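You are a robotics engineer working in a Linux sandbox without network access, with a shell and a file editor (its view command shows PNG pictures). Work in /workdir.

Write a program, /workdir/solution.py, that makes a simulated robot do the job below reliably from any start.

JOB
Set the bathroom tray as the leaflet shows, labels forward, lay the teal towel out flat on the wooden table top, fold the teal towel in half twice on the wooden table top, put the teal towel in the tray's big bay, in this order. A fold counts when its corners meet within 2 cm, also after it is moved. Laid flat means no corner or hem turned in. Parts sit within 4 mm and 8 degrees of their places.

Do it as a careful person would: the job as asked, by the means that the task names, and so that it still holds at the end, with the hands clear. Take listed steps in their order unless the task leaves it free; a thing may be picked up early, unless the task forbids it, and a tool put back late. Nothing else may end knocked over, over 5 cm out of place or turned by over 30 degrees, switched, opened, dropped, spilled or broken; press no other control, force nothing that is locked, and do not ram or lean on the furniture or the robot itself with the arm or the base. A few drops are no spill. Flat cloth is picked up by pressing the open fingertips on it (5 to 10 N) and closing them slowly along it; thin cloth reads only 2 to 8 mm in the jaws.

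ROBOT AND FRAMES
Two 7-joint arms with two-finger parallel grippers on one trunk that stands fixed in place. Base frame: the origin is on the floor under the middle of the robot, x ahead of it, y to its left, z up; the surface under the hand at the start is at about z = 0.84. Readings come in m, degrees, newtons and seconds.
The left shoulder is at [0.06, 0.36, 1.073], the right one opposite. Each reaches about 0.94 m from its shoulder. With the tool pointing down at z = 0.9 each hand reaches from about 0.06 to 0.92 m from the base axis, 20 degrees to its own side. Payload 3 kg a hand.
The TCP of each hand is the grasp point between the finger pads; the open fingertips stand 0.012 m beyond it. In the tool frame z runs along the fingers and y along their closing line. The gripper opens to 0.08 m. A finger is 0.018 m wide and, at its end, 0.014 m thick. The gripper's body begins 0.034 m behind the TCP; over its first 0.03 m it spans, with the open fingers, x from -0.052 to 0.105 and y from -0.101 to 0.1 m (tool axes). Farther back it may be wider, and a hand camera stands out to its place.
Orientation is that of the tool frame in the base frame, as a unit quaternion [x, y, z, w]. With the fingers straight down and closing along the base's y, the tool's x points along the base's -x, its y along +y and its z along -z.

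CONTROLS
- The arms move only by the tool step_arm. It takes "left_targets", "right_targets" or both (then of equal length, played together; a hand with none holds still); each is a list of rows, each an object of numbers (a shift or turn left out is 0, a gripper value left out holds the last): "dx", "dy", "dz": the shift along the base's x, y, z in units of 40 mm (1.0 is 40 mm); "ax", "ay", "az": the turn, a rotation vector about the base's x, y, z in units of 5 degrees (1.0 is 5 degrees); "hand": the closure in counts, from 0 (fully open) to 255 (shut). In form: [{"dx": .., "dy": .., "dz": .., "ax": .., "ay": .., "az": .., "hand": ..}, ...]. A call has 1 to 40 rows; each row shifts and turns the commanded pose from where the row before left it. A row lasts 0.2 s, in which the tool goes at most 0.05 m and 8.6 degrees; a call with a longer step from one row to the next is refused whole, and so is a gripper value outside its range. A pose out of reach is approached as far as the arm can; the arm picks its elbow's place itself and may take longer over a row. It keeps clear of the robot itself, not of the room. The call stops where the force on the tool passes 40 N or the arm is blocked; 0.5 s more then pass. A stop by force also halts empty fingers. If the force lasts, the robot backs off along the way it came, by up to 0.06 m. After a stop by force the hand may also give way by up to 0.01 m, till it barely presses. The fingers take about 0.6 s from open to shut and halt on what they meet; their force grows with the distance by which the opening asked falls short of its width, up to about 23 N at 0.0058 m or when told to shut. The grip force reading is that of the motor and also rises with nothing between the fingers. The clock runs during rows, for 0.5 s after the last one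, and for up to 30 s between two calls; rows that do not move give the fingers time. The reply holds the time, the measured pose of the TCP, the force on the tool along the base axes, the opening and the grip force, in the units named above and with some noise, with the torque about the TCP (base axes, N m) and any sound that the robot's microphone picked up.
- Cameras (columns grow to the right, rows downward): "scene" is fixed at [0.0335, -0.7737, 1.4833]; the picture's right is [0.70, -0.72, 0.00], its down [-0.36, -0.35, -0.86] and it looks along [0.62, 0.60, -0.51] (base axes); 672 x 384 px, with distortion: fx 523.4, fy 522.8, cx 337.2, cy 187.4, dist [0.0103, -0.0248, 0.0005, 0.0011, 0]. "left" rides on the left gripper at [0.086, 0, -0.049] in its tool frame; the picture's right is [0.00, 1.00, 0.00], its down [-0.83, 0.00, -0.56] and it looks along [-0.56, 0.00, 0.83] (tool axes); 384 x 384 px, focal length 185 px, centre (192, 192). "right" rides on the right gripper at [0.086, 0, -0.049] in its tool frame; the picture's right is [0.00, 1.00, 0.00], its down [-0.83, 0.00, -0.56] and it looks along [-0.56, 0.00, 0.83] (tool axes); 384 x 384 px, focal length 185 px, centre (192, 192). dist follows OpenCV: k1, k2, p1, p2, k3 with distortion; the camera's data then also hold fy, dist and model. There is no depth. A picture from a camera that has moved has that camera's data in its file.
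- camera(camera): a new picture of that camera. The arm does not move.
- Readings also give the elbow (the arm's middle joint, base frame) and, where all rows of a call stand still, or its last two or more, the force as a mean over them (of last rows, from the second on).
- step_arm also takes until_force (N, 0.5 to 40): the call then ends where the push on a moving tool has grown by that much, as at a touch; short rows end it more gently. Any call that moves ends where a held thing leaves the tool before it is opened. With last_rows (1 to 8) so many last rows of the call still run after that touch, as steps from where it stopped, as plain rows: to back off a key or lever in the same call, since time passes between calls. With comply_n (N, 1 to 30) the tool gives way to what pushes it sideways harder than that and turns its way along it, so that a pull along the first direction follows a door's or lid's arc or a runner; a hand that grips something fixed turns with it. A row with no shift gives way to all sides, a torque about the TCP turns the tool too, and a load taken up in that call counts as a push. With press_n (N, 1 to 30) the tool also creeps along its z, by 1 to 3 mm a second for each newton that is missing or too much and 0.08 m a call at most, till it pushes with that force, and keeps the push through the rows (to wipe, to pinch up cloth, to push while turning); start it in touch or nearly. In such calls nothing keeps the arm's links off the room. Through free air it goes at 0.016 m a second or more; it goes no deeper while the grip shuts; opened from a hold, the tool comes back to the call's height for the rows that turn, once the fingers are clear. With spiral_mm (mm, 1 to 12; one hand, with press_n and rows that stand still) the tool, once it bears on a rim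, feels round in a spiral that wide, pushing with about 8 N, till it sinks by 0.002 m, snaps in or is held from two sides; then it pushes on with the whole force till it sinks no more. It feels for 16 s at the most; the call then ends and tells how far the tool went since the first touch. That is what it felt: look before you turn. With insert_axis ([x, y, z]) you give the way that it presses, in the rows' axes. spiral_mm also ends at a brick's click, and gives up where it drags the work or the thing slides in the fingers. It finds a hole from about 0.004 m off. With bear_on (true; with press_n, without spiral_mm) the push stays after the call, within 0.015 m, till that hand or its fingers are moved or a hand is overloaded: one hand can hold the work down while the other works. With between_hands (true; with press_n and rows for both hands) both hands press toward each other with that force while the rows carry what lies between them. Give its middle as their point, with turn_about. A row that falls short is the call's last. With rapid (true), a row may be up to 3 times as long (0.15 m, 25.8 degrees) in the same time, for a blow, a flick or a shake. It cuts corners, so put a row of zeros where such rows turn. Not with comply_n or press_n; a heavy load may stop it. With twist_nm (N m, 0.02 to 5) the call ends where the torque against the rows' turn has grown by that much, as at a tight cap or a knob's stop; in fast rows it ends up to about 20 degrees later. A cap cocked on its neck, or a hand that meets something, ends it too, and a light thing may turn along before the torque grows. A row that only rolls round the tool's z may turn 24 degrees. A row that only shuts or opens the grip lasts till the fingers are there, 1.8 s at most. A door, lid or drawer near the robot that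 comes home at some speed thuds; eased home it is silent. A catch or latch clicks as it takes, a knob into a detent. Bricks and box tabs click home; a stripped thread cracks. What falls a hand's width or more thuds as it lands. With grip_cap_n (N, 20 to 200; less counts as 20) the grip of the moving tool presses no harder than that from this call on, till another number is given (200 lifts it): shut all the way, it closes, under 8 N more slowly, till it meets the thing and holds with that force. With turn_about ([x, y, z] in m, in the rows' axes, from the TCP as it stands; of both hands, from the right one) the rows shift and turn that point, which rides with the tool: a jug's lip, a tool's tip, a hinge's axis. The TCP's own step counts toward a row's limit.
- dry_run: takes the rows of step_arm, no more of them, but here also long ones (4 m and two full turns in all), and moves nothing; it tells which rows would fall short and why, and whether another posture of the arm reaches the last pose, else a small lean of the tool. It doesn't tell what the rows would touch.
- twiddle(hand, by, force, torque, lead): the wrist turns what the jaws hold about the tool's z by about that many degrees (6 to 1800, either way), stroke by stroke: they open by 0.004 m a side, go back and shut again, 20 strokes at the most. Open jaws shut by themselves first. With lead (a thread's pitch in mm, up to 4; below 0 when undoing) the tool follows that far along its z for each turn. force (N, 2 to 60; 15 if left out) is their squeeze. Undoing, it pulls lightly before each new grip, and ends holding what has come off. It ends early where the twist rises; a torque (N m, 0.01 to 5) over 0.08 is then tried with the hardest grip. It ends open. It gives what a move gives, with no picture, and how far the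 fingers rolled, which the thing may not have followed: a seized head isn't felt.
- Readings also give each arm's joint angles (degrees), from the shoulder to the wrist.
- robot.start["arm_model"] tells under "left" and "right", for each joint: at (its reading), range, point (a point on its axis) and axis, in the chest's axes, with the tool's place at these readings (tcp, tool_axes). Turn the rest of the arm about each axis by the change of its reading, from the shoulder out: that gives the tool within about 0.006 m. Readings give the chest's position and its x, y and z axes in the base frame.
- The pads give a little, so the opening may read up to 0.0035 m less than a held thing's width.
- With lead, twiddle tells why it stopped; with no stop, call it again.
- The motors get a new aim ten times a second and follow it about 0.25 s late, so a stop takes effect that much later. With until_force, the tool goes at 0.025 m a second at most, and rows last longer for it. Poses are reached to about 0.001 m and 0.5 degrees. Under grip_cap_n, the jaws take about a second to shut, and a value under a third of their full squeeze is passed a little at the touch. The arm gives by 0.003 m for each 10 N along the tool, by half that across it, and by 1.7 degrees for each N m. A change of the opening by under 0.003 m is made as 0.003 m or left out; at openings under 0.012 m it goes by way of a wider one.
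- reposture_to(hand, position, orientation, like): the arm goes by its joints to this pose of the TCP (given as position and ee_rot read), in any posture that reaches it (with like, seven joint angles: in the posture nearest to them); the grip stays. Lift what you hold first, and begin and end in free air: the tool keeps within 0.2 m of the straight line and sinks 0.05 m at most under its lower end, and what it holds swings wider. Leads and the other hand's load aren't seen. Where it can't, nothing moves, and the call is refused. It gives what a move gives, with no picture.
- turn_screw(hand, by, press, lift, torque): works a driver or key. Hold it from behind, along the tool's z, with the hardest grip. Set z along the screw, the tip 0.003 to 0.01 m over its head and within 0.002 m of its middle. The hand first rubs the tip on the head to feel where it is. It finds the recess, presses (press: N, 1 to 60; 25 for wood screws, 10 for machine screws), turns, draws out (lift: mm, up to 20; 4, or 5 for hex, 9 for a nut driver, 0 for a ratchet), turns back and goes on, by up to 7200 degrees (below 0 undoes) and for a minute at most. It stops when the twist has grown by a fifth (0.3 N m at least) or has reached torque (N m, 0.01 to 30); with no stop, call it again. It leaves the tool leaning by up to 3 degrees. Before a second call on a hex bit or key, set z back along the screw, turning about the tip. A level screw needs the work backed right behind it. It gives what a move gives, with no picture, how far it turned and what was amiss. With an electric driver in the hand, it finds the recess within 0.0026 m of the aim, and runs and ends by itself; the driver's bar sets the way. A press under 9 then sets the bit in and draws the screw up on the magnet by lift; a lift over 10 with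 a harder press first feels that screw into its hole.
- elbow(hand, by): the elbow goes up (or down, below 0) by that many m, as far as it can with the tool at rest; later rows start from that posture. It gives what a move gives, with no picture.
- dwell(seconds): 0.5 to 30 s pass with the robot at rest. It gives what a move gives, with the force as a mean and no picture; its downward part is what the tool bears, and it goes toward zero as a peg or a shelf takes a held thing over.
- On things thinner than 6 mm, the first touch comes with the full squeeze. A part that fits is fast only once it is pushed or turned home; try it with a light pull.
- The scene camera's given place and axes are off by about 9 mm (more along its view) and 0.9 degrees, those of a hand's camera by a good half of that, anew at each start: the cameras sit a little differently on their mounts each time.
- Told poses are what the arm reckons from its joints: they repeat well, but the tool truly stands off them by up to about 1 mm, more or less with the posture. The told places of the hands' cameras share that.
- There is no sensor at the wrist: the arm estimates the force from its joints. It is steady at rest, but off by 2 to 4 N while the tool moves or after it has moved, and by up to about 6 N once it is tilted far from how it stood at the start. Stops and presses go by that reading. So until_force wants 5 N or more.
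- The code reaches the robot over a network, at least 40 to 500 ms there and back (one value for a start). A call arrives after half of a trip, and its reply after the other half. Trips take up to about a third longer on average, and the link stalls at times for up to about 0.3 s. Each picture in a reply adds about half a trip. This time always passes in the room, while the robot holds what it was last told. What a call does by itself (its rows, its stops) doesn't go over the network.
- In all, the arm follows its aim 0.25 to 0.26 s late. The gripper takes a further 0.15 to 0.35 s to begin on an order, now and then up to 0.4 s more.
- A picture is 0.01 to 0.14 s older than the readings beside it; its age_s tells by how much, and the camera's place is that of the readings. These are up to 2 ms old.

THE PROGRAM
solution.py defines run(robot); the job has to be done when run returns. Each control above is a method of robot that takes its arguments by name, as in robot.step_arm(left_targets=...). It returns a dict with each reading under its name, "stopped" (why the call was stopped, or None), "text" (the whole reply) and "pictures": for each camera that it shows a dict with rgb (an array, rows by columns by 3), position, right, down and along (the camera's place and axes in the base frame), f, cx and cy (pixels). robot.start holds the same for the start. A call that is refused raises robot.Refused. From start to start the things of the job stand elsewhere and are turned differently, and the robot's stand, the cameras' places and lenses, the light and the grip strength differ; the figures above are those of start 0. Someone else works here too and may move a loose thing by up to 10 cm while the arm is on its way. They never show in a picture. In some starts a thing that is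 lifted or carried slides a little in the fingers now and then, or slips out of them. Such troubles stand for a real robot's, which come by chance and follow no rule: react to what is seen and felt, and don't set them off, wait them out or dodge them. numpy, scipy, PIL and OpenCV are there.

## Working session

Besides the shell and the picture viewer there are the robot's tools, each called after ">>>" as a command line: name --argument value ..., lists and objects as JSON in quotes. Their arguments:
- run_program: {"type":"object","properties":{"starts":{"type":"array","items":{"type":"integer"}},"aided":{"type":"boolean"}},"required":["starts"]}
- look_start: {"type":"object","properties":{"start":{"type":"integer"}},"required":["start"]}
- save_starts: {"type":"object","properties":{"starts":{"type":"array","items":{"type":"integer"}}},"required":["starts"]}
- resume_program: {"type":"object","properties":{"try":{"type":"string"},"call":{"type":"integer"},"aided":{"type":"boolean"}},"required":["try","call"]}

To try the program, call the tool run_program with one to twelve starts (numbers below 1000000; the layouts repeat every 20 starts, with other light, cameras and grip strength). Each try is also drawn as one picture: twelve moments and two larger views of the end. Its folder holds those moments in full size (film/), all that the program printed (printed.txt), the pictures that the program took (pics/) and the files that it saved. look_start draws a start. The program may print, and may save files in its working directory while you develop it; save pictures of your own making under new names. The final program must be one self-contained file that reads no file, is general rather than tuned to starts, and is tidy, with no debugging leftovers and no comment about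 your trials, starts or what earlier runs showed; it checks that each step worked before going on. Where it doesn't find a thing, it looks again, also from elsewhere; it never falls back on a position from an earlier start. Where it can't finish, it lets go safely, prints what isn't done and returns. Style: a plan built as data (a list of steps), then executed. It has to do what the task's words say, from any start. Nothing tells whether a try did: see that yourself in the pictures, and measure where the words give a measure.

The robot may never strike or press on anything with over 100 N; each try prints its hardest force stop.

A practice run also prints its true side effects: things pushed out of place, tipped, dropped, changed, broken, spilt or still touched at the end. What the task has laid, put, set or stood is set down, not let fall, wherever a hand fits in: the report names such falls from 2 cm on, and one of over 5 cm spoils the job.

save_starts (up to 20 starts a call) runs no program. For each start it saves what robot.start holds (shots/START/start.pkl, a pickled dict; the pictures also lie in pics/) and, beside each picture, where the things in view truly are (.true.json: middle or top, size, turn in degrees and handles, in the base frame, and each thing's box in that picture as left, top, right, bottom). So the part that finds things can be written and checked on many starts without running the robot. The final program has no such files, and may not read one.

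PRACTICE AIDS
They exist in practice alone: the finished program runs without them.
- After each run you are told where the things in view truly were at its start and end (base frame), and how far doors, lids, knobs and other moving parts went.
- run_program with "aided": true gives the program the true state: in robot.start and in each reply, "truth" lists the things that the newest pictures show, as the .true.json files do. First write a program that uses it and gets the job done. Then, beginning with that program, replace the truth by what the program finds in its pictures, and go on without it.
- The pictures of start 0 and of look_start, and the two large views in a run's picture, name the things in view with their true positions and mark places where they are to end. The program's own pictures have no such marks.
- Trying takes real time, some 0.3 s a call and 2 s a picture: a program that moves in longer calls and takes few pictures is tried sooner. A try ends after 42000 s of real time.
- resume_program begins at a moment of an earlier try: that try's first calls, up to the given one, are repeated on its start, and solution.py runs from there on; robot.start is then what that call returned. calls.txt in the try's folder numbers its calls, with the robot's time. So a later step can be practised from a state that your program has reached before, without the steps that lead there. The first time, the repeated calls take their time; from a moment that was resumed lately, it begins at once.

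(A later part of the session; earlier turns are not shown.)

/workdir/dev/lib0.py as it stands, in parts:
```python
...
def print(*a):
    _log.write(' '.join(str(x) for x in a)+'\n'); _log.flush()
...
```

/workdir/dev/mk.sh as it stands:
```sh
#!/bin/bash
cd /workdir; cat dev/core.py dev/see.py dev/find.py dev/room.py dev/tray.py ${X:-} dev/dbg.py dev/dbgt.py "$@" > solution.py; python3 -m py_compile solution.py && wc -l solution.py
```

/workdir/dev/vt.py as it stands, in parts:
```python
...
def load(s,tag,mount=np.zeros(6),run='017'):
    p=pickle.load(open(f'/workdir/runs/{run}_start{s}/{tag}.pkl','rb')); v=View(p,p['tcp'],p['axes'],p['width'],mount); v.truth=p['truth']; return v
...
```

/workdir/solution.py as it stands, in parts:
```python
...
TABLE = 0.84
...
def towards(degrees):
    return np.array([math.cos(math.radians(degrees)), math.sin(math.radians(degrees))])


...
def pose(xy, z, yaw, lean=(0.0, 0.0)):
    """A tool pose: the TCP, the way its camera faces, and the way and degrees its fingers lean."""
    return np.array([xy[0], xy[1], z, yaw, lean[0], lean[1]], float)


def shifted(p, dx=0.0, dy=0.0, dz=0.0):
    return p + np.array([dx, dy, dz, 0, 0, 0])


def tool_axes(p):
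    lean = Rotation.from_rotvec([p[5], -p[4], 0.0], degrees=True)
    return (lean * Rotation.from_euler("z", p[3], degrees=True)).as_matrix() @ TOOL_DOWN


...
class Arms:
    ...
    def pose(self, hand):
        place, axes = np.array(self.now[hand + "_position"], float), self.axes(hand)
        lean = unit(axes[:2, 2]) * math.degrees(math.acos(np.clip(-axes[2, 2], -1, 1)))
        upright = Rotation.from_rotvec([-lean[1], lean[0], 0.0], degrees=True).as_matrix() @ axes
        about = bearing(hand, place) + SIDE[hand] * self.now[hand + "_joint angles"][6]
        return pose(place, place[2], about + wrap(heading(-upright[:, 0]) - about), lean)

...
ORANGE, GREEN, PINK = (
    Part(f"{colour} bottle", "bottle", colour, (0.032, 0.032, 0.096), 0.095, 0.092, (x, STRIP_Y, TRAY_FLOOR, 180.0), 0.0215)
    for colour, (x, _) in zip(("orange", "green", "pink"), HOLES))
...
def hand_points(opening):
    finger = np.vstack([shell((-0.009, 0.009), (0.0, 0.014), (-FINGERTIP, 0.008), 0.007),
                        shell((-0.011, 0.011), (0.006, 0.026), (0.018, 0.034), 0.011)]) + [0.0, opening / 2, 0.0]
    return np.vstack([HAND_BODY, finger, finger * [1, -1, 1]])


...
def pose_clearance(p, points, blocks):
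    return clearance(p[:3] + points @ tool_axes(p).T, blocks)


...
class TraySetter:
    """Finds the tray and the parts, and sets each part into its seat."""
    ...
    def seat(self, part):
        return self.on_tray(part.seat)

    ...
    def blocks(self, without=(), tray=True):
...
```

```bash
cd /workdir; cat dev/tray.py dev/e13.py dev/dbg.py dev/dbgt.py; cat /tmp/t16.py /tmp/t17.py
```

```text
REST = {"left": pose((0.34, 0.50), 1.18, -10.0), "right": pose((0.34, -0.50), 1.18, 10.0)}
LOOK_DOWN = (-34.0, 0.0)
# From where each camera looks at the tray: the TCP's place in the tray's frame, its height and its yaw.
TRAY_VIEWS = {"left": (((-0.04, 0.0), 1.08, 0.0), ((0.0, 0.03), 1.10, -100.0), ((0.03, -0.06), 1.10, -185.0)),
              "right": (((-0.03, -0.05), 1.09, 10.0), ((0.02, -0.06), 1.10, 130.0), ((-0.05, 0.05), 1.04, 80.0))}
CARRY_LEVEL = TABLE + 0.044


class Eyes:
    """Takes pictures with the hands' cameras and keeps what is known of the errors of their mounts."""

    def __init__(self, arms):
        self.arms = arms
        self.mounts = {}

    def look(self, hand):
        picture = self.arms.call("camera", camera=hand)["pictures"][hand]
        return View(picture, self.arms.now[hand + "_position"], self.arms.axes(hand), self.arms.width(hand),
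                    self.mounts.get(hand, np.zeros(6)))


@dataclass
class Transfer:
    """How a hand takes a part at one place and sets it down at another."""
    hand: str
    part: Part
    goal: np.ndarray
    take: np.ndarray
    put: np.ndarray
    cost: float

    @property
    def opening(self):
        return self.part.opening

    def backed(self, p, distance=0.075):
        return shifted(p, *(-tool_axes(p)[:, 2] * distance))


class TraySetter:
    """Finds the tray and the parts, and sets each part into its seat."""

    def __init__(self, arms, eyes):
        self.arms, self.eyes = arms, eyes
        self.tray = self.first_tray = None
        self.places = {}
        self.label_seen = set()
        self.busy = None

    # What is where

    def on_tray(self, place):
        return np.r_[placed(np.array([place[:3]], float), self.tray)[0], place[3] + self.tray[3]]

    def seat(self, part):
        return self.on_tray(part.seat)

    def near_hole(self, turn=180.0):
        return self.on_tray((*PINK.seat[:3], turn))

    def floor_under(self, part, xy):
        if np.linalg.norm(xy[:2] - self.seat(part)[:2]) < 0.012:
            return self.seat(part)[2]
        return TABLE + TRAY_FLOOR * (depth_inside(TRAY_OUTLINE, local(np.r_[xy[:2], 0.0], self.tray)[0]) > 0.0)

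    def is_seated(self, part):
        error = self.places[part] - self.seat(part)
        turn = {"bottle": wrap(error[3]), "bar": wrap(error[3], 180.0)}.get(part.kind, 0.0)
        return np.linalg.norm(error[:3]) < 0.003 and abs(turn) <= 4.5

    def blocks(self, without=(), tray=True):
        blocks = [block((*placed(np.array([at]), self.first_tray)[0], self.first_tray[3]), size, rounding)
                  for at, size, rounding in KEEP_OUT] if self.tray is not None else []
        blocks += [block(self.on_tray((*at, 0.0)), size) for at, size in TRAY_BLOCKS if tray and self.tray is not None]
        for part, place in self.places.items():
            if part not in without:
                blocks.append(block(place, part.size, 0.005 if part.kind == "bar" else part.size[0] / 2))
        return blocks

    def hidden(self, views, part, place=None):
        """For each view, the pixels of the other parts that may hide this one or be taken for it."""
        def matters(view, other, there):
            if place is None or other.colour == part.colour:
                return True
            nearer = np.linalg.norm((there - view.origin[[0, 1, 2, 2]])[:2]) < np.linalg.norm(place[:2] - view.origin[:2])
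            return there[2] > place[2] + 0.002 or nearer and there[2] + other.height > place[2] + 0.4 * part.height + 0.015

        return [view.mask(*(corners for other, there in self.places.items() if other is not part and matters(view, other, there)
                            for corners in other.solids(there))) for view in views]

    def locate(self, views, part, near=None, span=0.13):
        """Looks for the part in these views, all over or near a place; tells whether it was found."""
        if near is None:
            chart, base = Chart(self.tray[:2] + (-0.19, -0.42), self.tray[:2] + (0.26, 0.15), 0.002), TABLE + 0.003
        else:
            chart, base = Chart(near[:2] - span, near[:2] + span, 0.002), near[2]
        place, match = spot_part(views, part, chart, base, self.hidden(views, part, near))
        if match < 0.42:
            return False
        place[2] = self.floor_under(part, place)
        hidden = self.hidden(views, part, place)
        place = fit_part(views, part, place, hidden)
        if part.kind == "bottle":
            place[3], seen = label_heading(views, part, place, hidden)
            if not seen and near is not None and np.linalg.norm(place[:2] - near[:2]) < 0.01:
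                place[3] = near[3]
            elif seen and len(views) == 1:
                self.label_seen.add(part)
        self.places[part] = place
        return True

    def follow_tray(self, view):
        """Brings the tray's place up to date from one picture."""
        tray, _, met = fit_tray([view], self.tray, reaches=(5, 3, 2))
        if met < 0.5:
            raise Setback("the tray is not where it was")
        self.tray = tray

    # Moving about

    def use(self, hand):
        """Gets the other hand out of the way."""
        if self.busy not in (None, hand):
            self.go(self.busy, REST[self.busy], 0.08)
        self.busy = hand

    def go(self, hand, goal, opening):
        way = route(hand, self.arms.pose(hand), goal, hand_points(max(opening, self.arms.width(hand))), self.blocks())
        if way is None:
            raise Setback(f"the {hand} hand has no free way")
        self.arms.travel({hand: way}, opening=opening, rest=1)
        self.arms.check(hand, goal)

    def view_tray(self, hand):
        """Pictures of the tray from several sides; they give its place and the error of this camera's mount."""
        self.use(hand)
        views = []
        if hand == "left":
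            for xy in ((0.50, 0.06), (0.50, -0.15), (0.50, 0.27)):
                self.go(hand, pose(xy if self.tray is None else self.tray[:2] - (0.0, 0.05), 1.17, 0.0, LOOK_DOWN), 0.08)
                views = [self.eyes.look(hand)]
                tray = spot_tray(views[0])
                if tray is not None:
                    break
            else:
                raise Setback("the tray was not found")
            self.tray = tray
            self.first_tray = tray if self.first_tray is None else self.first_tray
        for xy, z, yaw in TRAY_VIEWS[hand]:
            at = self.on_tray((*xy, 0.0, yaw))
            self.go(hand, in_reach(hand, pose(at, z, at[3])), 0.08)
            views.append(self.eyes.look(hand))
        tray, mount, met = fit_tray(views, self.tray, self.eyes.mounts.get(hand, np.zeros(6)))
        if met < 0.6:
            raise Setback("the tray's holes were not made out")
        self.tray, self.eyes.mounts[hand] = tray, mount
        if np.linalg.norm(tray[:2] - self.first_tray[:2]) < 0.02:
            self.first_tray = tray
        return views

    def survey(self):
        """Finds the tray and all the parts."""
        views, known = self.view_tray("left"), self.places
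        self.places = {}
        for part in PARTS:
            if not (part in known and self.locate(views, part, known[part], 0.006) or self.locate(views, part)):
                raise Setback(f"the {part.name} was not found")

    # Planning

    def load_points(self, part, place, p):
        """Points on the part, in the frame of the tool that holds it at this pose."""
        body = solid(*((part.outline[::2], z) for z in np.linspace(0.0, min(part.height, 0.075), 4)))
        return (placed(body, place) - p[:3]) @ tool_axes(p)

    def grips(self, hand, part, place, pitch, offsets, blocks):
        """The poses that hold the part at this place, by their yaw against its turn, with their costs."""
        points, found = hand_points(part.opening), {}
        for offset in offsets:
            yaw = easy_yaw(hand, place, place[3] + offset)
            p = pose(place, place[2] + part.grip, yaw, pitch * towards(yaw))
            way = [shifted(p, *(-tool_axes(p)[:, 2] * k)) for k in (0.0, 0.025, 0.05, 0.075)] + [shifted(p, dz=0.035)]
            if all(reachable(hand, q) for q in way):
                room = min(pose_clearance(q, points, blocks) for q in way)
                if room >= 0.003:
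                    found[offset] = p, 1e5 * max(0.014 - room, 0.0) ** 2 + abs(wrist_turn(hand, p, yaw) + 45.0) / 400
        return found

    def plan(self, part, goal, hands, without=(), any_turn=False):
        """The best transfer of the part to the goal, or None."""
        place, options = self.places[part], []
        offsets = (0, 180) if part.kind == "bar" else range(0, 360, 15)
        under = [other for other, there in self.places.items() if np.linalg.norm(there[:2] - goal[:2]) < 0.01]
        on_strip = local(goal[:3], self.tray)[0, 1] > 0.06
        for rank, hand in enumerate(hands):
            for pitch in (0, 20, 30, 40) if part.kind == "bottle" else (0,):
                puts = self.grips(hand, part, goal, pitch, offsets, self.blocks((part, *without, *under), not on_strip))
                wanted = offsets if any_turn or part.kind != "bottle" else puts
                takes = self.grips(hand, part, place, pitch, wanted if puts else (), self.blocks((part, *without)))
                for (offset, (take, first)), (other, (put, second)) in itertools.product(takes.items(), puts.items()):
                    cost = first + second + 5.0 * rank + pitch / 20 + abs(put[3] - take[3]) / 300
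                    if part.kind == "bottle":
                        cost += abs(abs(wrap(offset - 180)) - 45) / 60 + abs(wrap(other - offset)) / 10
                    if any_turn or part.kind != "bottle" or other == offset:
                        options.append(Transfer(hand, part, np.r_[goal[:3], place[3] + put[3] - take[3]], take, put, cost))
        return min(options, key=lambda option: option.cost, default=None)

    def free_spots(self, part):
        """Places in the bay where the part can stand for a while, the roomiest first."""
        others = [(there, max(other.size[:2]) / 2) for other, there in self.places.items() if other is not part]
        spots = [self.on_tray((x, y, TRAY_FLOOR, 180.0)) for x in np.linspace(-0.085, 0.085, 5) for y in (-0.095, -0.05, -0.005)]
        rooms = [min(np.linalg.norm(there[:2] - spot[:2]) - radius for there, radius in others) for spot in spots]
        return [spots[k] for k in np.argsort(rooms)[::-1] if rooms[k] > max(part.size[:2]) / 2 + 0.015]

    def next_transfer(self, part):
        """What to move next so that the part gets into its seat: the part itself, or what is in its way."""
        hands = ("left",) if part.kind == "bottle" else ("right", "left")
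        transfer = self.plan(part, self.seat(part), hands)
        in_near_hole = np.linalg.norm(self.places[part][:2] - self.near_hole()[:2]) < 0.01
        if part.kind == "bottle" and not in_near_hole and (transfer is None or transfer.cost > 4.0):
            transfer = self.plan(part, self.near_hole(), hands, any_turn=True) or transfer
        if transfer is None and in_near_hole:
            transfer = self.plan(part, self.near_hole(), hands, any_turn=True)
        if transfer is not None and transfer.cost < 9.0:
            return transfer
        goal = self.near_hole() if part.kind == "bottle" else self.seat(part)
        loose = [other for other in PARTS if other is not part and not self.is_seated(other)]
        for other in loose + [part]:
            freed = other is part or self.plan(part, goal, hands, [other], True)
            if other is not part and (freed is None or freed.cost > 9.0) or other is part and transfer is not None:
                continue
            for spot in self.free_spots(other):
                aside = self.plan(other, spot, sorted(HANDS, key=lambda hand: hand != self.busy), any_turn=True)
                if aside is not None:
                    there, self.places[other] = self.places[other], aside.goal
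                    freed = self.plan(part, goal, hands, any_turn=True)
                    self.places[other] = there
                    if freed is not None and freed.cost < 9.0:
                        return aside
        if transfer is None:
            raise Setback(f"no grip on the {part.name} was found")
        return transfer

    # Doing

    def approach(self, wanted):
        """Brings a hand over what is to be moved next and makes sure of its place from there."""
        transfer = self.next_transfer(wanted)
        for _ in range(5):
            hand, part = transfer.hand, transfer.part
            if hand not in self.eyes.mounts:
                self.view_tray(hand)
            self.use(hand)
            self.go(hand, transfer.backed(transfer.take), transfer.opening)
            if not self.locate([self.eyes.look(hand)], part, self.places[part]):
                raise Setback(f"the {part.name} is gone from its place")
            before, transfer = transfer, self.next_transfer(wanted)
            change = transfer.take - before.take
            if (transfer.hand, transfer.part) == (hand, part) and np.linalg.norm(change[:3]) < 0.012 and abs(change[3]) < 35:
                return transfer
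        return transfer

    def take(self, transfer):
        hand, part = transfer.hand, transfer.part
        self.arms.move({hand: [transfer.backed(transfer.take, 0.045), transfer.backed(transfer.take, 0.028)]}, step=0.03)
        if self.arms.move({hand: transfer.take}, step=0.005, until_force=8)["stopped"]:
            raise Setback(f"the fingers met something at the {part.name}")
        self.arms.grip([hand], [(transfer.opening + 2 * part.held) / 3, 0.0])
        if abs(self.arms.width(hand) - part.held) > 0.005:
            raise Setback(f"the {part.name} is not in the fingers")
        self.label_seen.discard(part)

    def carry(self, transfer):
        """Takes the part to just over its goal and returns the pose at which it will stand there."""
        hand, part = transfer.hand, transfer.part
        held_at, place = self.arms.pose(hand), self.places.pop(part)
        ahead = (place[:2] - held_at[:2]) @ towards(held_at[3])
        place = np.r_[held_at[:2] + ahead * towards(held_at[3]), place[2:]]
        points = np.vstack([hand_points(part.held), self.load_points(part, place, held_at)])
        put = shifted(transfer.put, *(-ahead * towards(transfer.put[3])), held_at[2] - transfer.take[2])
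        start = shifted(held_at, dz=max(CARRY_LEVEL - place[2], 0.022))
        over = shifted(put, dz=max(CARRY_LEVEL - transfer.goal[2], part.sink + 0.016))
        detours = [self.on_tray((x, y, 0.0, 0.0)) for y in (0.07, -0.04, -0.12) for x in (-0.09, -0.04, 0.02, 0.09)]
        way = route(hand, start, over, points, self.blocks(), detours)
        if way is None:
            self.arms.grip([hand], transfer.opening)
            raise Setback(f"the {part.name} has no free way")
        self.arms.move({hand: [start, *way, shifted(put, dz=part.sink + 0.008)]}, step=0.03, rest=1)
        self.arms.check(hand, shifted(put, dz=part.sink + 0.008))
        tray, view = self.tray, self.eyes.look(hand)
        self.inhand(transfer, view)
        if part.kind in ("bottle", "cup") and local(transfer.goal[:3], tray)[0, 1] > 0.06:
            self.follow_tray(view)
            transfer.goal = self.on_tray((*local(transfer.goal[:3], tray)[0], transfer.goal[3] - tray[3]))
            put = shifted(put, *(transfer.goal[:2] - transfer.put[:2]))
        return put

    def set_down(self, transfer, put):
        hand, part = transfer.hand, transfer.part
        lowest = shifted(put, dz=0.006 if part is SOAP and transfer.goal[2] > TABLE + 0.01 else -0.002)
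        for nudge in [(0.0, 0.0)] + [radius * towards(put[3] + a) for radius in (0.0014, 0.003) for a in (0, 180, 90, 270)]:
            self.arms.move({hand: shifted(put, *nudge, part.sink + 0.004)}, step=0.01)
            self.arms.move({hand: shifted(lowest, *nudge)}, step=0.002, until_force=6)
            self.landed(transfer, put, nudge)
            if self.arms.pose(hand)[2] - max(put[2], lowest[2]) < 0.55 * part.sink:
                break
        else:
            raise Setback(f"the {part.name} does not go into its place")
        self.arms.grip([hand], [part.held + 0.004, transfer.opening])
        self.places[part] = transfer.goal
        self.arms.move({hand: transfer.backed(self.arms.pose(hand))}, step=0.03, rest=1)

    def inspect(self, hand, part):
        """Makes sure of where the part stands after it was set down."""
        place = self.places[part]
        if part.kind == "bottle":
            self.go(hand, pose(place[:2] - turned((0.02, 0.055), self.tray[3]), 1.01, self.tray[3] + 65.0), part.opening)
        if not self.locate([self.eyes.look(hand)], part, place, 0.02):
            raise Setback(f"the {part.name} is not where it was set down")

    def set(self, part):
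        """Sets the part into its seat."""
        for _ in range(6):
            if self.is_seated(part):
                return
            transfer = self.approach(part)
            self.take(transfer)
            self.set_down(transfer, self.carry(transfer))
            self.inspect(transfer.hand, transfer.part)
        if not self.is_seated(part):
            raise Setback(f"the {part.name} does not sit as it should")
def _inh(s,t,v): log('  p%d inhand'%NP[0],terr(t.part,np.r_[v.tcp-[0,0,t.part.grip],t.goal[3]]))
TraySetter.inhand=_inh
def _landed(s,t,put,n): log('  landed',np.round(np.array(n)*1e3,1),np.round((s.arms.pose(t.hand)-put)*[1e3,1e3,1e3,1,1,1],1),np.array(s.arms.now[t.hand+'_ft_force']),bool(s.arms.now['stopped']))
TraySetter.landed=_landed
@guarded
def run(a):
    T=TraySetter(a,Eyes(a)); a.travel({'right':REST['right']}); T.busy='left'
    T.survey()
    for part in (ORANGE,GREEN,PINK,DISH,SOAP,MUG,COVER): T.set(part)
    T.survey(); log('END t%.0f/%.0f'%(a.now['time'],time.time()-_t0),*[terr(p,T.seat(p)) for p in PARTS])

# ---- debugging only
import time, os, pickle, traceback
_log=open('log.txt','a'); _t0=time.time(); START=int(os.getcwd().split('start')[-1].split('_')[0])
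def log(*a):
    _log.write(' '.join(str(np.round(x,4).tolist()) if isinstance(x,np.ndarray) else ('%.4g'%x if isinstance(x,float) else str(x)) for x in a)+'\n'); _log.flush()
STD=('position','ee_rot','ft_force','moment','width','gripper_force','joint angles','elbow','joints allow','chest','time','mean force','stops so far')
_call=Arms.call; TR={}; NP=[0]
def _dcall(s,control,**k):
    r=_call(s,control,**k)
    for t in r.get('truth') or []: TR[t['name']]=t
    if control!='camera':
        n=[l[:210] for l in r['text'].split('\n') if l and not any(x in l.split(':')[0] for x in STD)]
        if n: log('   NOTE',n)
    return r
Arms.call=_dcall
def mm(c): return '('+' '.join('%d'%round(1000*x) for x in c)+')'
def towel(a,tag):
    t=TR['teal towel']
    log(tag,'t%.0f/%.0f'%(a.now['time'],time.time()-_t0),'w',a.width('left'),a.width('right'),' '.join(mm(c) for c in t['own_corners']),t['lies_open'],t['top_z'])
    return np.array(t['own_corners'])
def snap(a,tag,cam='scene'):
    p=a.call('camera',camera=cam)['pictures'][cam]; NP[0]+=1
    cv2.imwrite('s%02d_%s.png'%(NP[0],tag),p['rgb'][:,:,::-1]); return p
def guarded(f):
    def run(robot):
        for t in robot.start.get('truth') or []: TR[t['name']]=t
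        a=Arms(robot)
        try: f(a)
        except Setback as e: log('SETBACK',e); snap(a,'fail')
        except Exception:
            log(traceback.format_exc())
            if 'm_start' in os.getcwd(): raise
    return run
NM=dict(zip(PARTS,['shampoo refill','shower gel refill','body lotion refill','tooth mug','lemon soap','china soap dish','mug cover']))
_look=Eyes.look
def _dlook(s,hand):
    a=s.arms; p=a.call('camera',camera=hand)['pictures'][hand]; NP[0]+=1
    pickle.dump(dict(p,hand=hand,tcp=np.array(a.now[hand+'_position']),axes=a.axes(hand),width=a.width(hand),truth=dict(TR),mount=s.mounts.get(hand,np.zeros(6)),caller=traceback.extract_stack()[-2].name),open('p%03d.pkl'%NP[0],'wb'))
    return View(p,a.now[hand+'_position'],a.axes(hand),a.width(hand),s.mounts.get(hand,np.zeros(6)))
Eyes.look=_dlook
def tplace(part):
    t=TR.get(NM[part])
    if t is None: return np.full(4,np.nan)
    return np.r_[t['centre'][:2],t['centre'][2]-part.height/2,t['yaw']-90*(part.kind=='bottle')]
def terr(part,p):
    e=p-tplace(part)
    if np.isnan(e[0]): return ''
    return mm(e[:3])+(' %.0f'%wrap(e[3],360 if part.kind=='bottle' else 180) if part.kind in('bottle','bar') else '')+(' TILT%s'%TR[NM[part]]['tilt'] if TR[NM[part]].get('tilt') else '')
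def wrapm(cls,name,after=None,before=None):
    f=getattr(cls,name)
    def g(s,*a,**k):
        if before: before(s,*a,**k)
        r=f(s,*a,**k)
        if after: after(s,r,*a,**k)
        return r
    setattr(cls,name,g)
wrapm(TraySetter,'locate',lambda s,r,views,part,*a: log(' p%d loc'%NP[0],part.name,terr(part,s.places[part]) if r else 'NOT FOUND'))
wrapm(TraySetter,'view_tray',lambda s,r,h: log('tray',h,s.tray,s.eyes.mounts[h]))
wrapm(TraySetter,'approach',lambda s,t,w: log('t%.0f'%s.arms.now['time'],'TRANSFER',t.hand,t.part.name,'cost %.1f'%t.cost,'yaw %.0f->%.0f lean %.0f'%(t.take[3],t.put[3],np.linalg.norm(t.take[4:])),'to',mm(local(t.goal[:3],s.tray)[0])))
wrapm(TraySetter,'take',lambda s,r,t: log('  took w',s.arms.width(t.hand),np.round((s.arms.pose(t.hand)-t.take)*[1e3,1e3,1e3,1,1,1],1)))
wrapm(TraySetter,'follow_tray',lambda s,r,v: log('  follow',np.round((s.tray-s._t)*[1e3,1e3,1e3,1],1)),lambda s,v: setattr(s,'_t',s.tray))
import os,sys,json,time; os.makedirs('/tmp/m_start0',exist_ok=True); os.chdir('/tmp/m_start0')
exec(open('/workdir/solution.py').read())
for L in range(20):
    for c in ['scene','right','left']:
        for t in json.load(open(f'/workdir/shots/{L}/pics/000_{c}.true.json'))['things']: TR[t['name']]=t
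    T=TraySetter(None,None); T.tray=T.first_tray=np.r_[TR['wooden bathroom tray']['centre'][:2],TABLE,0]; T.places={p:tplace(p) for p in PARTS}; T.busy='left'; o='%d '%L; t0=time.time()
    try:
      for part in (ORANGE,GREEN,PINK,DISH,SOAP,MUG,COVER):
        for i in range(5):
            if T.is_seated(part): break
            t=T.next_transfer(part); T.busy=t.hand; p=t.part; place=T.places.pop(p)
            pts=np.vstack([hand_points(p.held),T.load_points(p,place,t.take)])
            start=shifted(t.take,dz=max(CARRY_LEVEL-place[2],0.022)); over=shifted(t.put,dz=max(CARRY_LEVEL-t.goal[2],p.sink+0.016))
            det=[T.on_tray((x,y,0.0,0.0)) for y in (0.07,-0.04,-0.12) for x in (-0.09,-0.04,0.02,0.09)]
            w=route(t.hand,start,over,pts,T.blocks(),det); T.places[p]=t.goal
            o+='| %s%s %.0f>%.0f/%.0f c%.1f h%s '%(t.hand[0],p.name[:2]+p.name[-1],t.take[3],t.put[3],np.linalg.norm(t.take[4:]),t.cost,'NONE' if w is None else '%.0f'%((max(q[2] for q in w)-p.grip-TABLE)*1e3))
    except Setback as e: o+=str(e)
    print(o,'%.1fs'%(time.time()-t0))
import os,sys,json,time; os.chdir('/tmp/m_start0')
exec(open('/workdir/solution.py').read())
T=TraySetter(None,None); T.tray=T.first_tray=np.r_[.555,.11,TABLE,0]
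np.set_printoptions(precision=0,suppress=True,linewidth=200)
for part,g in ((ORANGE,.092),(ORANGE,.066),(GREEN,.092),(PINK,.092)):
  print(part.name,g,'yaw',list(range(-45,106,15)))
  for pitch in ((0,15,25,35,45) if part is not PINK else (0,)):
    r=[]
    for yaw in range(-45,106,15):
        s=T.seat(part); p=pose(s,s[2]+g,yaw,pitch*towards(yaw)); way=[shifted(p,*(-tool_axes(p)[:,2]*k)) for k in (0,.025,.05,.075)]+[shifted(p,dz=.035)]
        r.append(min(pose_clearance(q,hand_points(part.opening),T.blocks()) for q in way)*1e3)
    print(pitch,np.array(r))
T.places={p:T.seat(p) for p in PARTS[:3]}
for part in (DISH,SOAP,MUG,COVER):
    s=T.seat(part); print(part.name,np.array([pose_clearance(pose(s,s[2]+part.grip,y),hand_points(part.opening),T.blocks(tray=False))*1e3 for y in range(-90,181,15)]),reachable('right',pose(s,s[2]+part.grip,90)))
```

View /workdir/start0/pics/000_scene.png

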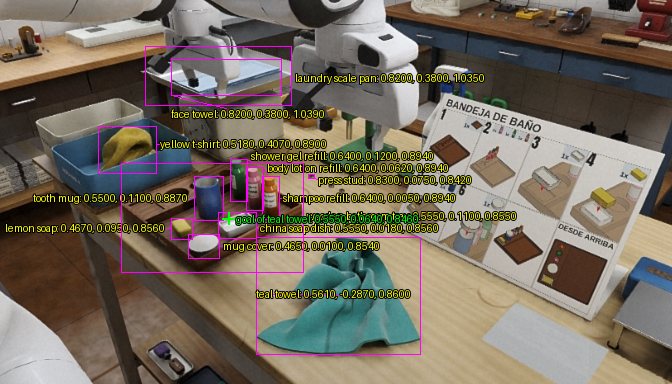

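```bash
cd /workdir; ls runs; ls runs/017_start101 | head -40; python3 - <<'E'
import json
T={}
for c in ['scene','right','left']:
    for t in json.load(open(f'shots/0/pics/000_{c}.true.json'))['things']: T[t['name']]=t
for n,t in T.items(): print(n,{k:v for k,v in t.items() if k not in('name','box')})
E
cat dev/vt.py dev/show.py dev/last.sh dev/multi.sh dev/mock.py
```

```text
002_start3
003_start0
004_start0
005_start0
006_start0
007_start0
008_start0
008_start16
009_start0
009_start20
009_start56
009_start76
010_start0
010_start20
010_start56
010_start76
011_start0
011_start20
011_start55
011_start68
012_start0
012_start35
012_start48
012_start76
013_start0
014_start0
014_start35
014_start48
014_start76
015_start35
016_start35
017_start101
017_start123
017_start166
017_start187
017_start209
017_start230
017_start251
017_start273
H0.pkl
H1.pkl
H2.pkl
H3.pkl
H4.pkl
H5.pkl
H6.pkl
H7.pkl
L0.pkl
L1.pkl
L2.pkl
L3.pkl
R0.pkl
R1.pkl
R2.pkl
R3.pkl
S0.pkl
S1.pkl
S1l.pkl
S2.pkl
calls.txt
film
film.png
log.txt
pics
printed.txt
solution.py
shampoo refill {'centre': [0.64, 0.005, 0.894], 'size': [0.032, 0.032, 0.096], 'yaw': -60.0, 'tilt': 0, 'foot_top_z': [0.846, 0.942]}
shower gel refill {'centre': [0.64, 0.12, 0.894], 'size': [0.032, 0.032, 0.096], 'yaw': -125.0, 'tilt': 0, 'foot_top_z': [0.846, 0.942]}
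body lotion refill {'centre': [0.64, 0.062, 0.894], 'size': [0.032, 0.032, 0.096], 'yaw': -70.0, 'tilt': 0, 'foot_top_z': [0.846, 0.942]}
tooth mug {'centre': [0.55, 0.11, 0.887], 'size': [0.054, 0.054, 0.082], 'yaw': -90.0, 'tilt': 0, 'foot_top_z': [0.846, 0.928]}
china soap dish {'centre': [0.555, 0.018, 0.856], 'size': [0.072, 0.046, 0.02], 'yaw': -10.0, 'tilt': 0, 'foot_top_z': [0.846, 0.866]}
lemon soap {'centre': [0.467, 0.095, 0.856], 'size': [0.052, 0.03, 0.02], 'yaw': -102.0, 'tilt': 0, 'foot_top_z': [0.846, 0.866]}
mug cover {'centre': [0.465, 0.01, 0.854], 'size': [0.06, 0.06, 0.016], 'yaw': -90.0, 'tilt': 0, 'foot_top_z': [0.846, 0.862]}
teal towel {'centre': [0.561, -0.287, 0.86], 'corners': [[0.389, -0.252, 0.843], [0.515, -0.417, 0.862], [0.661, -0.309, 0.847], [0.647, -0.192, 0.864]], 'top_z': 0.909, 'own_corners': [[0.641, -0.198, 0.843], [0.567, -0.272, 0.843], [0.389, -0.252, 0.843], [0.569, -0.449, 0.843]], 'lies_open': 0.35}
wooden table top {'top': [0.795, -0.3, 0.84], 'size': [1.68, 0.83], 'yaw': -90.0}
tray's big bay {'top': [0.555, 0.064, 0.846], 'size': [0.192, 0.264], 'yaw': -90.0}
wooden bathroom tray {'centre': [0.555, 0.11, 0.855], 'size': [0.3, 0.28, 0.03], 'yaw': -90.0, 'tilt': 0, 'foot_top_z': [0.84, 0.87]}
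stud press lever {'centre': [0.906, 0.06, 1.162], 'handles': [[0.85, 0.06, 1.22]], 'moves': 'turns', 'axis': [0.0, -1.0, 0.0], 'pivot': [1.05, 0.06, 1.055], 'now': -0.0, 'shut_open': [0.0, 38.0]}
face towel {'centre': [0.82, 0.38, 1.039], 'corners': [[0.688, 0.445, 1.037], [0.691, 0.316, 1.037], [0.952, 0.314, 1.037], [0.949, 0.444, 1.037]], 'top_z': 1.046, 'own_corners': [[0.952, 0.314, 1.037], [0.951, 0.319, 1.042], [0.69, 0.32, 1.043], [0.691, 0.316, 1.037]], 'lies_open': 0.52}
laundry scale pan {'centre': [0.82, 0.38, 1.035], 'moves': 'slides', 'axis': [0.0, 0.0, -1.0], 'now': 0.0003, 'shut_open': [0.0, 0.03]}
press stud {'centre': [0.83, 0.075, 0.842], 'size': [0.015, 0.015, 0.005], 'yaw': 90.0, 'tilt': 0, 'foot_top_z': [0.84, 0.845]}
yellow t-shirt {'centre': [0.518, 0.407, 0.89], 'corners': [[0.403, 0.357, 0.867], [0.46, 0.311, 0.892], [0.616, 0.477, 0.86], [0.572, 0.506, 0.863]], 'top_z': 0.973, 'own_corners': [[0.51, 0.487, 0.858], [0.521, 0.416, 0.857], [0.42, 0.358, 0.857], [0.594, 0.462, 0.857]], 'lies_open': 0.2, 'neck': [0.494, 0.32, 0.864]}
import sys,pickle,glob
exec(open('/workdir/dev/core.py').read()); exec(open('/workdir/dev/see.py').read()); exec(open('/workdir/dev/find.py').read())
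STARTS=(101,123,166,187,209,230,251,273)
def load(s,tag,mount=np.zeros(6),run='017'):
    p=pickle.load(open(f'/workdir/runs/{run}_start{s}/{tag}.pkl','rb')); v=View(p,p['tcp'],p['axes'],p['width'],mount); v.truth=p['truth']; return v
def grid(ims,cols,out='/workdir/v/a.png'):
    H=max(i.shape[0] for i in ims); W=max(i.shape[1] for i in ims)
    ims=[np.pad(i,((0,H-i.shape[0]),(0,W-i.shape[1]),(0,0))) for i in ims]
    while len(ims)%cols: ims.append(0*ims[0])
    cv2.imwrite(out,np.vstack([np.hstack(ims[i:i+cols]) for i in range(0,len(ims),cols)]))
def draw(v,sc,*sets,crop=None):
    im=cv2.resize(np.clip(v.rgb[:,:,::-1],0,255).astype(np.uint8),None,fx=sc,fy=sc,interpolation=cv2.INTER_CUBIC)
    for px,col in sets:
        for q in px:
            if np.all(np.abs(q)<2000): cv2.circle(im,tuple(np.round(((q+.5)*sc-.5)*16).astype(int)),12,col,-1,cv2.LINE_AA,4)
    if crop is not None:
        c,r=crop; im=cv2.getRectSubPix(im,(int(2*r*sc),)*2,tuple(map(float,(np.array(c)+.5)*sc)))
    return im
def rectify(v,o,u,w,nu,nw,res,img=None):
    U,W=np.meshgrid(np.arange(nu)*res,np.arange(nw)*res)
    X=np.array(o)+U[...,None]*np.array(u)+W[...,None]*np.array(w); q=v.pixels(X).astype(np.float32)
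    return cv2.remap(np.clip(v.rgb[:,:,::-1],0,255).astype(np.uint8) if img is None else img,q[...,0],q[...,1],cv2.INTER_CUBIC)
import sys,pickle,cv2,numpy as np
# show.py out scale cols files...
out=sys.argv[1]; sc=float(sys.argv[2]); cols=int(sys.argv[3]); ims=[]
for f in sys.argv[4:]:
    im=pickle.load(open(f,'rb'))['rgb'][:,:,::-1] if f.endswith('.pkl') else cv2.imread(f)
    im=cv2.resize(im,None,fx=sc,fy=sc,interpolation=cv2.INTER_CUBIC if sc>1 else cv2.INTER_AREA)
    cv2.putText(im,f.split('/')[-1][:-4],(3,14),0,0.5,(0,0,255),1); ims.append(im)
H=max(i.shape[0] for i in ims); W=max(i.shape[1] for i in ims)
ims=[np.pad(i,((0,H-i.shape[0]),(0,W-i.shape[1]),(0,0))) for i in ims]
while len(ims)%cols: ims.append(0*ims[0])
cv2.imwrite(out,np.vstack([np.hstack(ims[i:i+cols]) for i in range(0,len(ims),cols)]))
#!/bin/bash
# last.sh scale cols [n-th last]
cd /workdir; date; R=$(ls -d runs/* | tail -${3:-1} | head -1); echo $R; cat $R/log.txt | cut -c1-330;  python3 dev/show.py v/a.png ${1:-0.7} ${2:-4} $R/s[0-9]*.png
#!/bin/bash
# multi.sh runprefix scale pattern...
cd /workdir; date; P=$1; SC=$2; shift; shift; F=""; N=0
for R in $(ls -dv runs/${P}_*); do echo "## $R"; [ -z "$Q" ] && cat $R/log.txt | cut -c1-260; N=0; for p in "$@"; do f=$(ls $R/s*_$p.png 2>/dev/null | head -1); F="$F ${f:-/workdir/v/none.png}"; N=$((N+1)); done; done
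python3 dev/show.py v/a.png $SC ${COLS:-$N} $F
"""smoke test: python3 dev/mock.py START  (kinematics only, start pictures and truth)"""
import sys,os,pickle,json,runpy,numpy as np
from scipy.spatial.transform import Rotation as Rot
S=int(sys.argv[1]); L=S%20
class Mock:
    class Refused(Exception): pass
    def __init__(s):
        s.start=pickle.load(open(f'/workdir/shots/{L}/start.pkl','rb')); T={}
        for c in ['scene','right','left']:
            for t in json.load(open(f'/workdir/shots/{L}/pics/000_{c}.true.json'))['things']: T[t['name']]=t
        s.start['truth']=list(T.values()); s.d={k:v for k,v in s.start.items() if k!='pictures'}; s.d['text']=''
    def step_arm(s,**k):
        n=[len(k[h+'_targets']) for h in ('left','right') if h+'_targets' in k]; assert len(set(n))==1 and 1<=n[0]<=40
        for h in ('left','right'):
            for r in k.get(h+'_targets',[]):
                d=np.array([r.get(a,0) for a in ('dx','dy','dz')])*0.04; a=np.array([r.get(a,0) for a in ('ax','ay','az')])*5; m=3 if k.get('rapid') else 1
                assert np.linalg.norm(d)<=0.05*m+1e-9 and np.linalg.norm(a)<=8.6*m,(d,a); assert 0<=r.get('hand',0)<=255
                s.d[h+'_position']=list(np.array(s.d[h+'_position'])+d); s.d[h+'_ee_rot']=list((Rot.from_rotvec(np.radians(a))*Rot.from_quat(s.d[h+'_ee_rot'])).as_quat())
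                p=s.d[h+'_position']; sg=1 if h=='left' else -1; q=list(s.d[h+'_joint angles']); q[6]+=sg*a[2]-sg*np.degrees(np.arctan2(p[1]-sg*.36,p[0]-.06)-np.arctan2(p[1]-d[1]-sg*.36,p[0]-d[0]-.06)); s.d[h+'_joint angles']=q
                if not -209<q[6]<119: print('JOINT7',h,round(q[6]),np.round(p,2))
                if 'hand' in r: s.d[h+'_width']=max(0.0045,0.08*(1-r['hand']/255))
        s.d['time']+=0.2*n[0]+0.5; return dict(s.d,pictures={})
    def camera(s,camera): return dict(pictures={camera:s.start['pictures'][camera]},truth=s.d['truth'],stopped=None,text='')
    def __getattr__(s,n): return lambda **k: dict(s.d,pictures={})
os.makedirs(f'/tmp/m_start{S}',exist_ok=True); os.chdir(f'/tmp/m_start{S}'); open('log.txt','w')
m=Mock(); runpy.run_path('/workdir/solution.py')['run'](m); print('mock ok, sim time %.0f'%m.d['time'])
```

```bash
cd /workdir; dev/mk.sh dev/e13.py; cat > /tmp/t18.py <<'E'
import os,sys,json,time; os.makedirs('/tmp/m_start0',exist_ok=True); os.chdir('/tmp/m_start0')
exec(open('/workdir/solution.py').read())
T=TraySetter(None,None); T.tray=T.first_tray=np.r_[.555,.11,TABLE,0]
np.set_printoptions(precision=0,suppress=True,linewidth=200)
B=T.blocks()
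sharp=B[0].copy(); sharp[8]=0
for part,g,back,lift in ((ORANGE,.092,0,.028),(ORANGE,.092,.005,.028),(GREEN,.092,0,.028)):
  print(part.name,g,back,'yaw',list(range(-15,91,15)),' pan/sharp/tub')
  for pitch in ((30,35,40,45,50,55) if part is ORANGE else (0,15,25,35,45)):
    r=[]
    for yaw in range(-15,91,15):
        s=T.seat(part); p=pose(s[:2]-back*towards(yaw),s[2]+g,yaw,pitch*towards(yaw)); way=[shifted(p,*(-tool_axes(p)[:,2]*k)) for k in (0,.025,.05,.075)]+[shifted(p,dz=lift)]
        r.append('/'.join('%2.0f'%(min(pose_clearance(q,hand_points(part.opening),b) for q in way)*1e3) for b in ([B[0],B[1]],[sharp],B[2:])))
    print(pitch,'  '.join(r))
E
python3 /tmp/t18.py; python3 dev/show.py v/a.png 1.0 2 runs/017_start166/film/*0[3-6]*.png; ls runs/017_start166/film; cat dev/e12.py
```

```text
1072 solution.py
orange bottle 0.092 0 yaw [-15, 0, 15, 30, 45, 60, 75, 90]  pan/sharp/tub
30  0/ 0/20   0/ 0/18   0/ 0/19   0/ 0/20   0/ 0/20   0/ 0/20   0/ 0/20   0/ 0/20
35  0/ 0/18   0/ 0/15   0/ 0/15   0/ 0/20   0/ 0/20   0/ 0/20   0/ 0/20   0/ 0/20
40  0/ 0/14   0/ 0/12   0/ 0/12   0/ 0/20   0/ 0/20   2/ 0/20   0/ 0/20   0/ 0/20
45  0/ 0/11   0/ 0/ 8   0/ 0/ 9   1/ 0/20   5/ 0/20   7/ 0/20   5/ 0/20   1/ 1/20
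50  0/ 0/ 8   0/ 0/ 5   2/ 0/ 6   7/ 2/13  11/ 3/20  13/ 4/20  11/ 5/20   7/ 7/13
55  0/ 0/ 4   2/ 0/ 1   7/ 2/ 4  12/ 6/ 4  17/ 8/12  19/ 9/20  17/11/20  13/13/ 5
orange bottle 0.092 0.005 yaw [-15, 0, 15, 30, 45, 60, 75, 90]  pan/sharp/tub
30  0/ 0/19   0/ 0/18   0/ 0/19   0/ 0/20   0/ 0/20   0/ 0/20   0/ 0/20   0/ 0/20
35  0/ 0/16   0/ 0/15   0/ 0/16   0/ 0/20   0/ 0/20   1/ 0/20   0/ 0/20   0/ 0/20
40  0/ 0/12   0/ 0/12   0/ 0/13   0/ 0/20   5/ 0/20   6/ 0/20   5/ 0/20   1/ 1/20
45  0/ 0/ 9   0/ 0/ 8   1/ 0/10   6/ 1/20  10/ 3/20  12/ 4/20  10/ 5/20   6/ 6/20
50  0/ 0/ 5   2/ 0/ 5   6/ 2/ 7  12/ 6/13  16/ 7/20  18/ 9/20  16/10/20  12/12/13
55  1/ 0/ 2   6/ 2/ 1  12/ 7/ 4  17/10/ 4  20/12/15  20/14/20  20/16/20  18/18/ 5
green bottle 0.092 0 yaw [-15, 0, 15, 30, 45, 60, 75, 90]  pan/sharp/tub
0  0/ 0/20   0/ 0/20   0/ 0/20   0/ 0/20   0/ 0/20   0/ 0/20   0/ 0/20   0/ 0/20
15  6/ 0/20   4/ 0/20   7/ 3/20   9/ 1/20   7/ 0/20   4/ 1/20   8/ 8/20   6/ 6/20
25 11/ 2/20  10/ 6/20  13/ 9/20  16/ 7/20  13/ 3/20  10/ 4/20  11/10/20  12/12/20
35 18/12/15  19/17/15  20/19/15  20/17/20  20/13/20  19/10/20  18/12/20  20/17/20
45 20/20/ 8  20/20/ 8  20/20/ 9  20/20/20  20/20/20  20/20/20  20/17/20  20/17/20
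00_0s.png
01_6s.png
02_12s.png
03_19s.png
04_26s.png
05_31s.png
06_31s.png
07_37s.png
08_42s.png
09_47s.png
10_53s.png
11_56s.png
def keep(a,tag,h):
    p=a.call('camera',camera=h)['pictures'][h]
    pickle.dump(dict(p,hand=h,tcp=np.array(a.now[h+'_position']),axes=a.axes(h),width=a.width(h),truth=dict(TR)),open(tag+'.pkl','wb'))
def goto(a,P):
    a.travel(P); a.play({h:[{}] for h in P})
@guarded
def run(a):
    goto(a,{'left':pose([0.50,0.08],1.17,0,(-34,0)),'right':pose([0.45,-0.35],1.17,0,(-20,0))}); keep(a,'L0','left'); keep(a,'R0','right')
    T=np.array(TR['wooden bathroom tray']['centre'][:2])
    goto(a,{'left':pose(T+[-0.04,0.0],1.08,0)}); keep(a,'L1','left')
    goto(a,{'left':pose(T+[0.0,0.03],1.10,-110)}); keep(a,'L2','left')
    goto(a,{'left':pose(T+[0.04,-0.06],1.10,-190)}); keep(a,'L3','left')
    for i,n in enumerate(['body lotion refill','shower gel refill','shampoo refill']):
        t=TR[n]; y=easy_yaw('left',t['centre'],t['yaw']+90); b=bearing('left',t['centre']); y=np.clip(y,b-200,b+110)
        goto(a,{'left':pose(t['centre'],1.01,y)}); keep(a,'H%d'%i,'left')
    goto(a,{'left':pose(T+[0.03,0.098],1.0,0)}); keep(a,'H3','left')
    goto(a,{'left':pose([0.35,0.40],1.15,-30)})
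    goto(a,{'right':pose(T+[-0.03,-0.05],1.10,20)}); keep(a,'R1','right')
    goto(a,{'right':pose(T+[0.02,-0.08],1.10,130)}); keep(a,'R2','right')
    for i,n in enumerate(['china soap dish','lemon soap','tooth mug','mug cover']):
        t=TR[n]; y=45+wrap(t['yaw']-45,180)
        goto(a,{'right':pose(t['centre'],0.975 if i!=2 else 1.0,y)}); keep(a,'H%d'%(i+4),'right')
    goto(a,{'right':pose([0.5,-0.35],1.15,0,(-34,0))}); keep(a,'R3','right')
    if START==101:
        goto(a,{'left':pose([0.45,0.0],1.06,-90),'right':pose([0.45,-0.16],1.13,90,(0,56))}); keep(a,'S0','right'); log(a.pose('left'),a.pose('right'))
        a.grip(['left'],0.03); keep(a,'S1','right'); keep(a,'S1l','left')
        goto(a,{'right':pose([0.45,-0.22],1.13,90,(0,56))});goto(a,{'left':pose([0.45,0.0],1.06,0)}); keep(a,'S2','right'); log(a.pose('left'),a.pose('right'))
```

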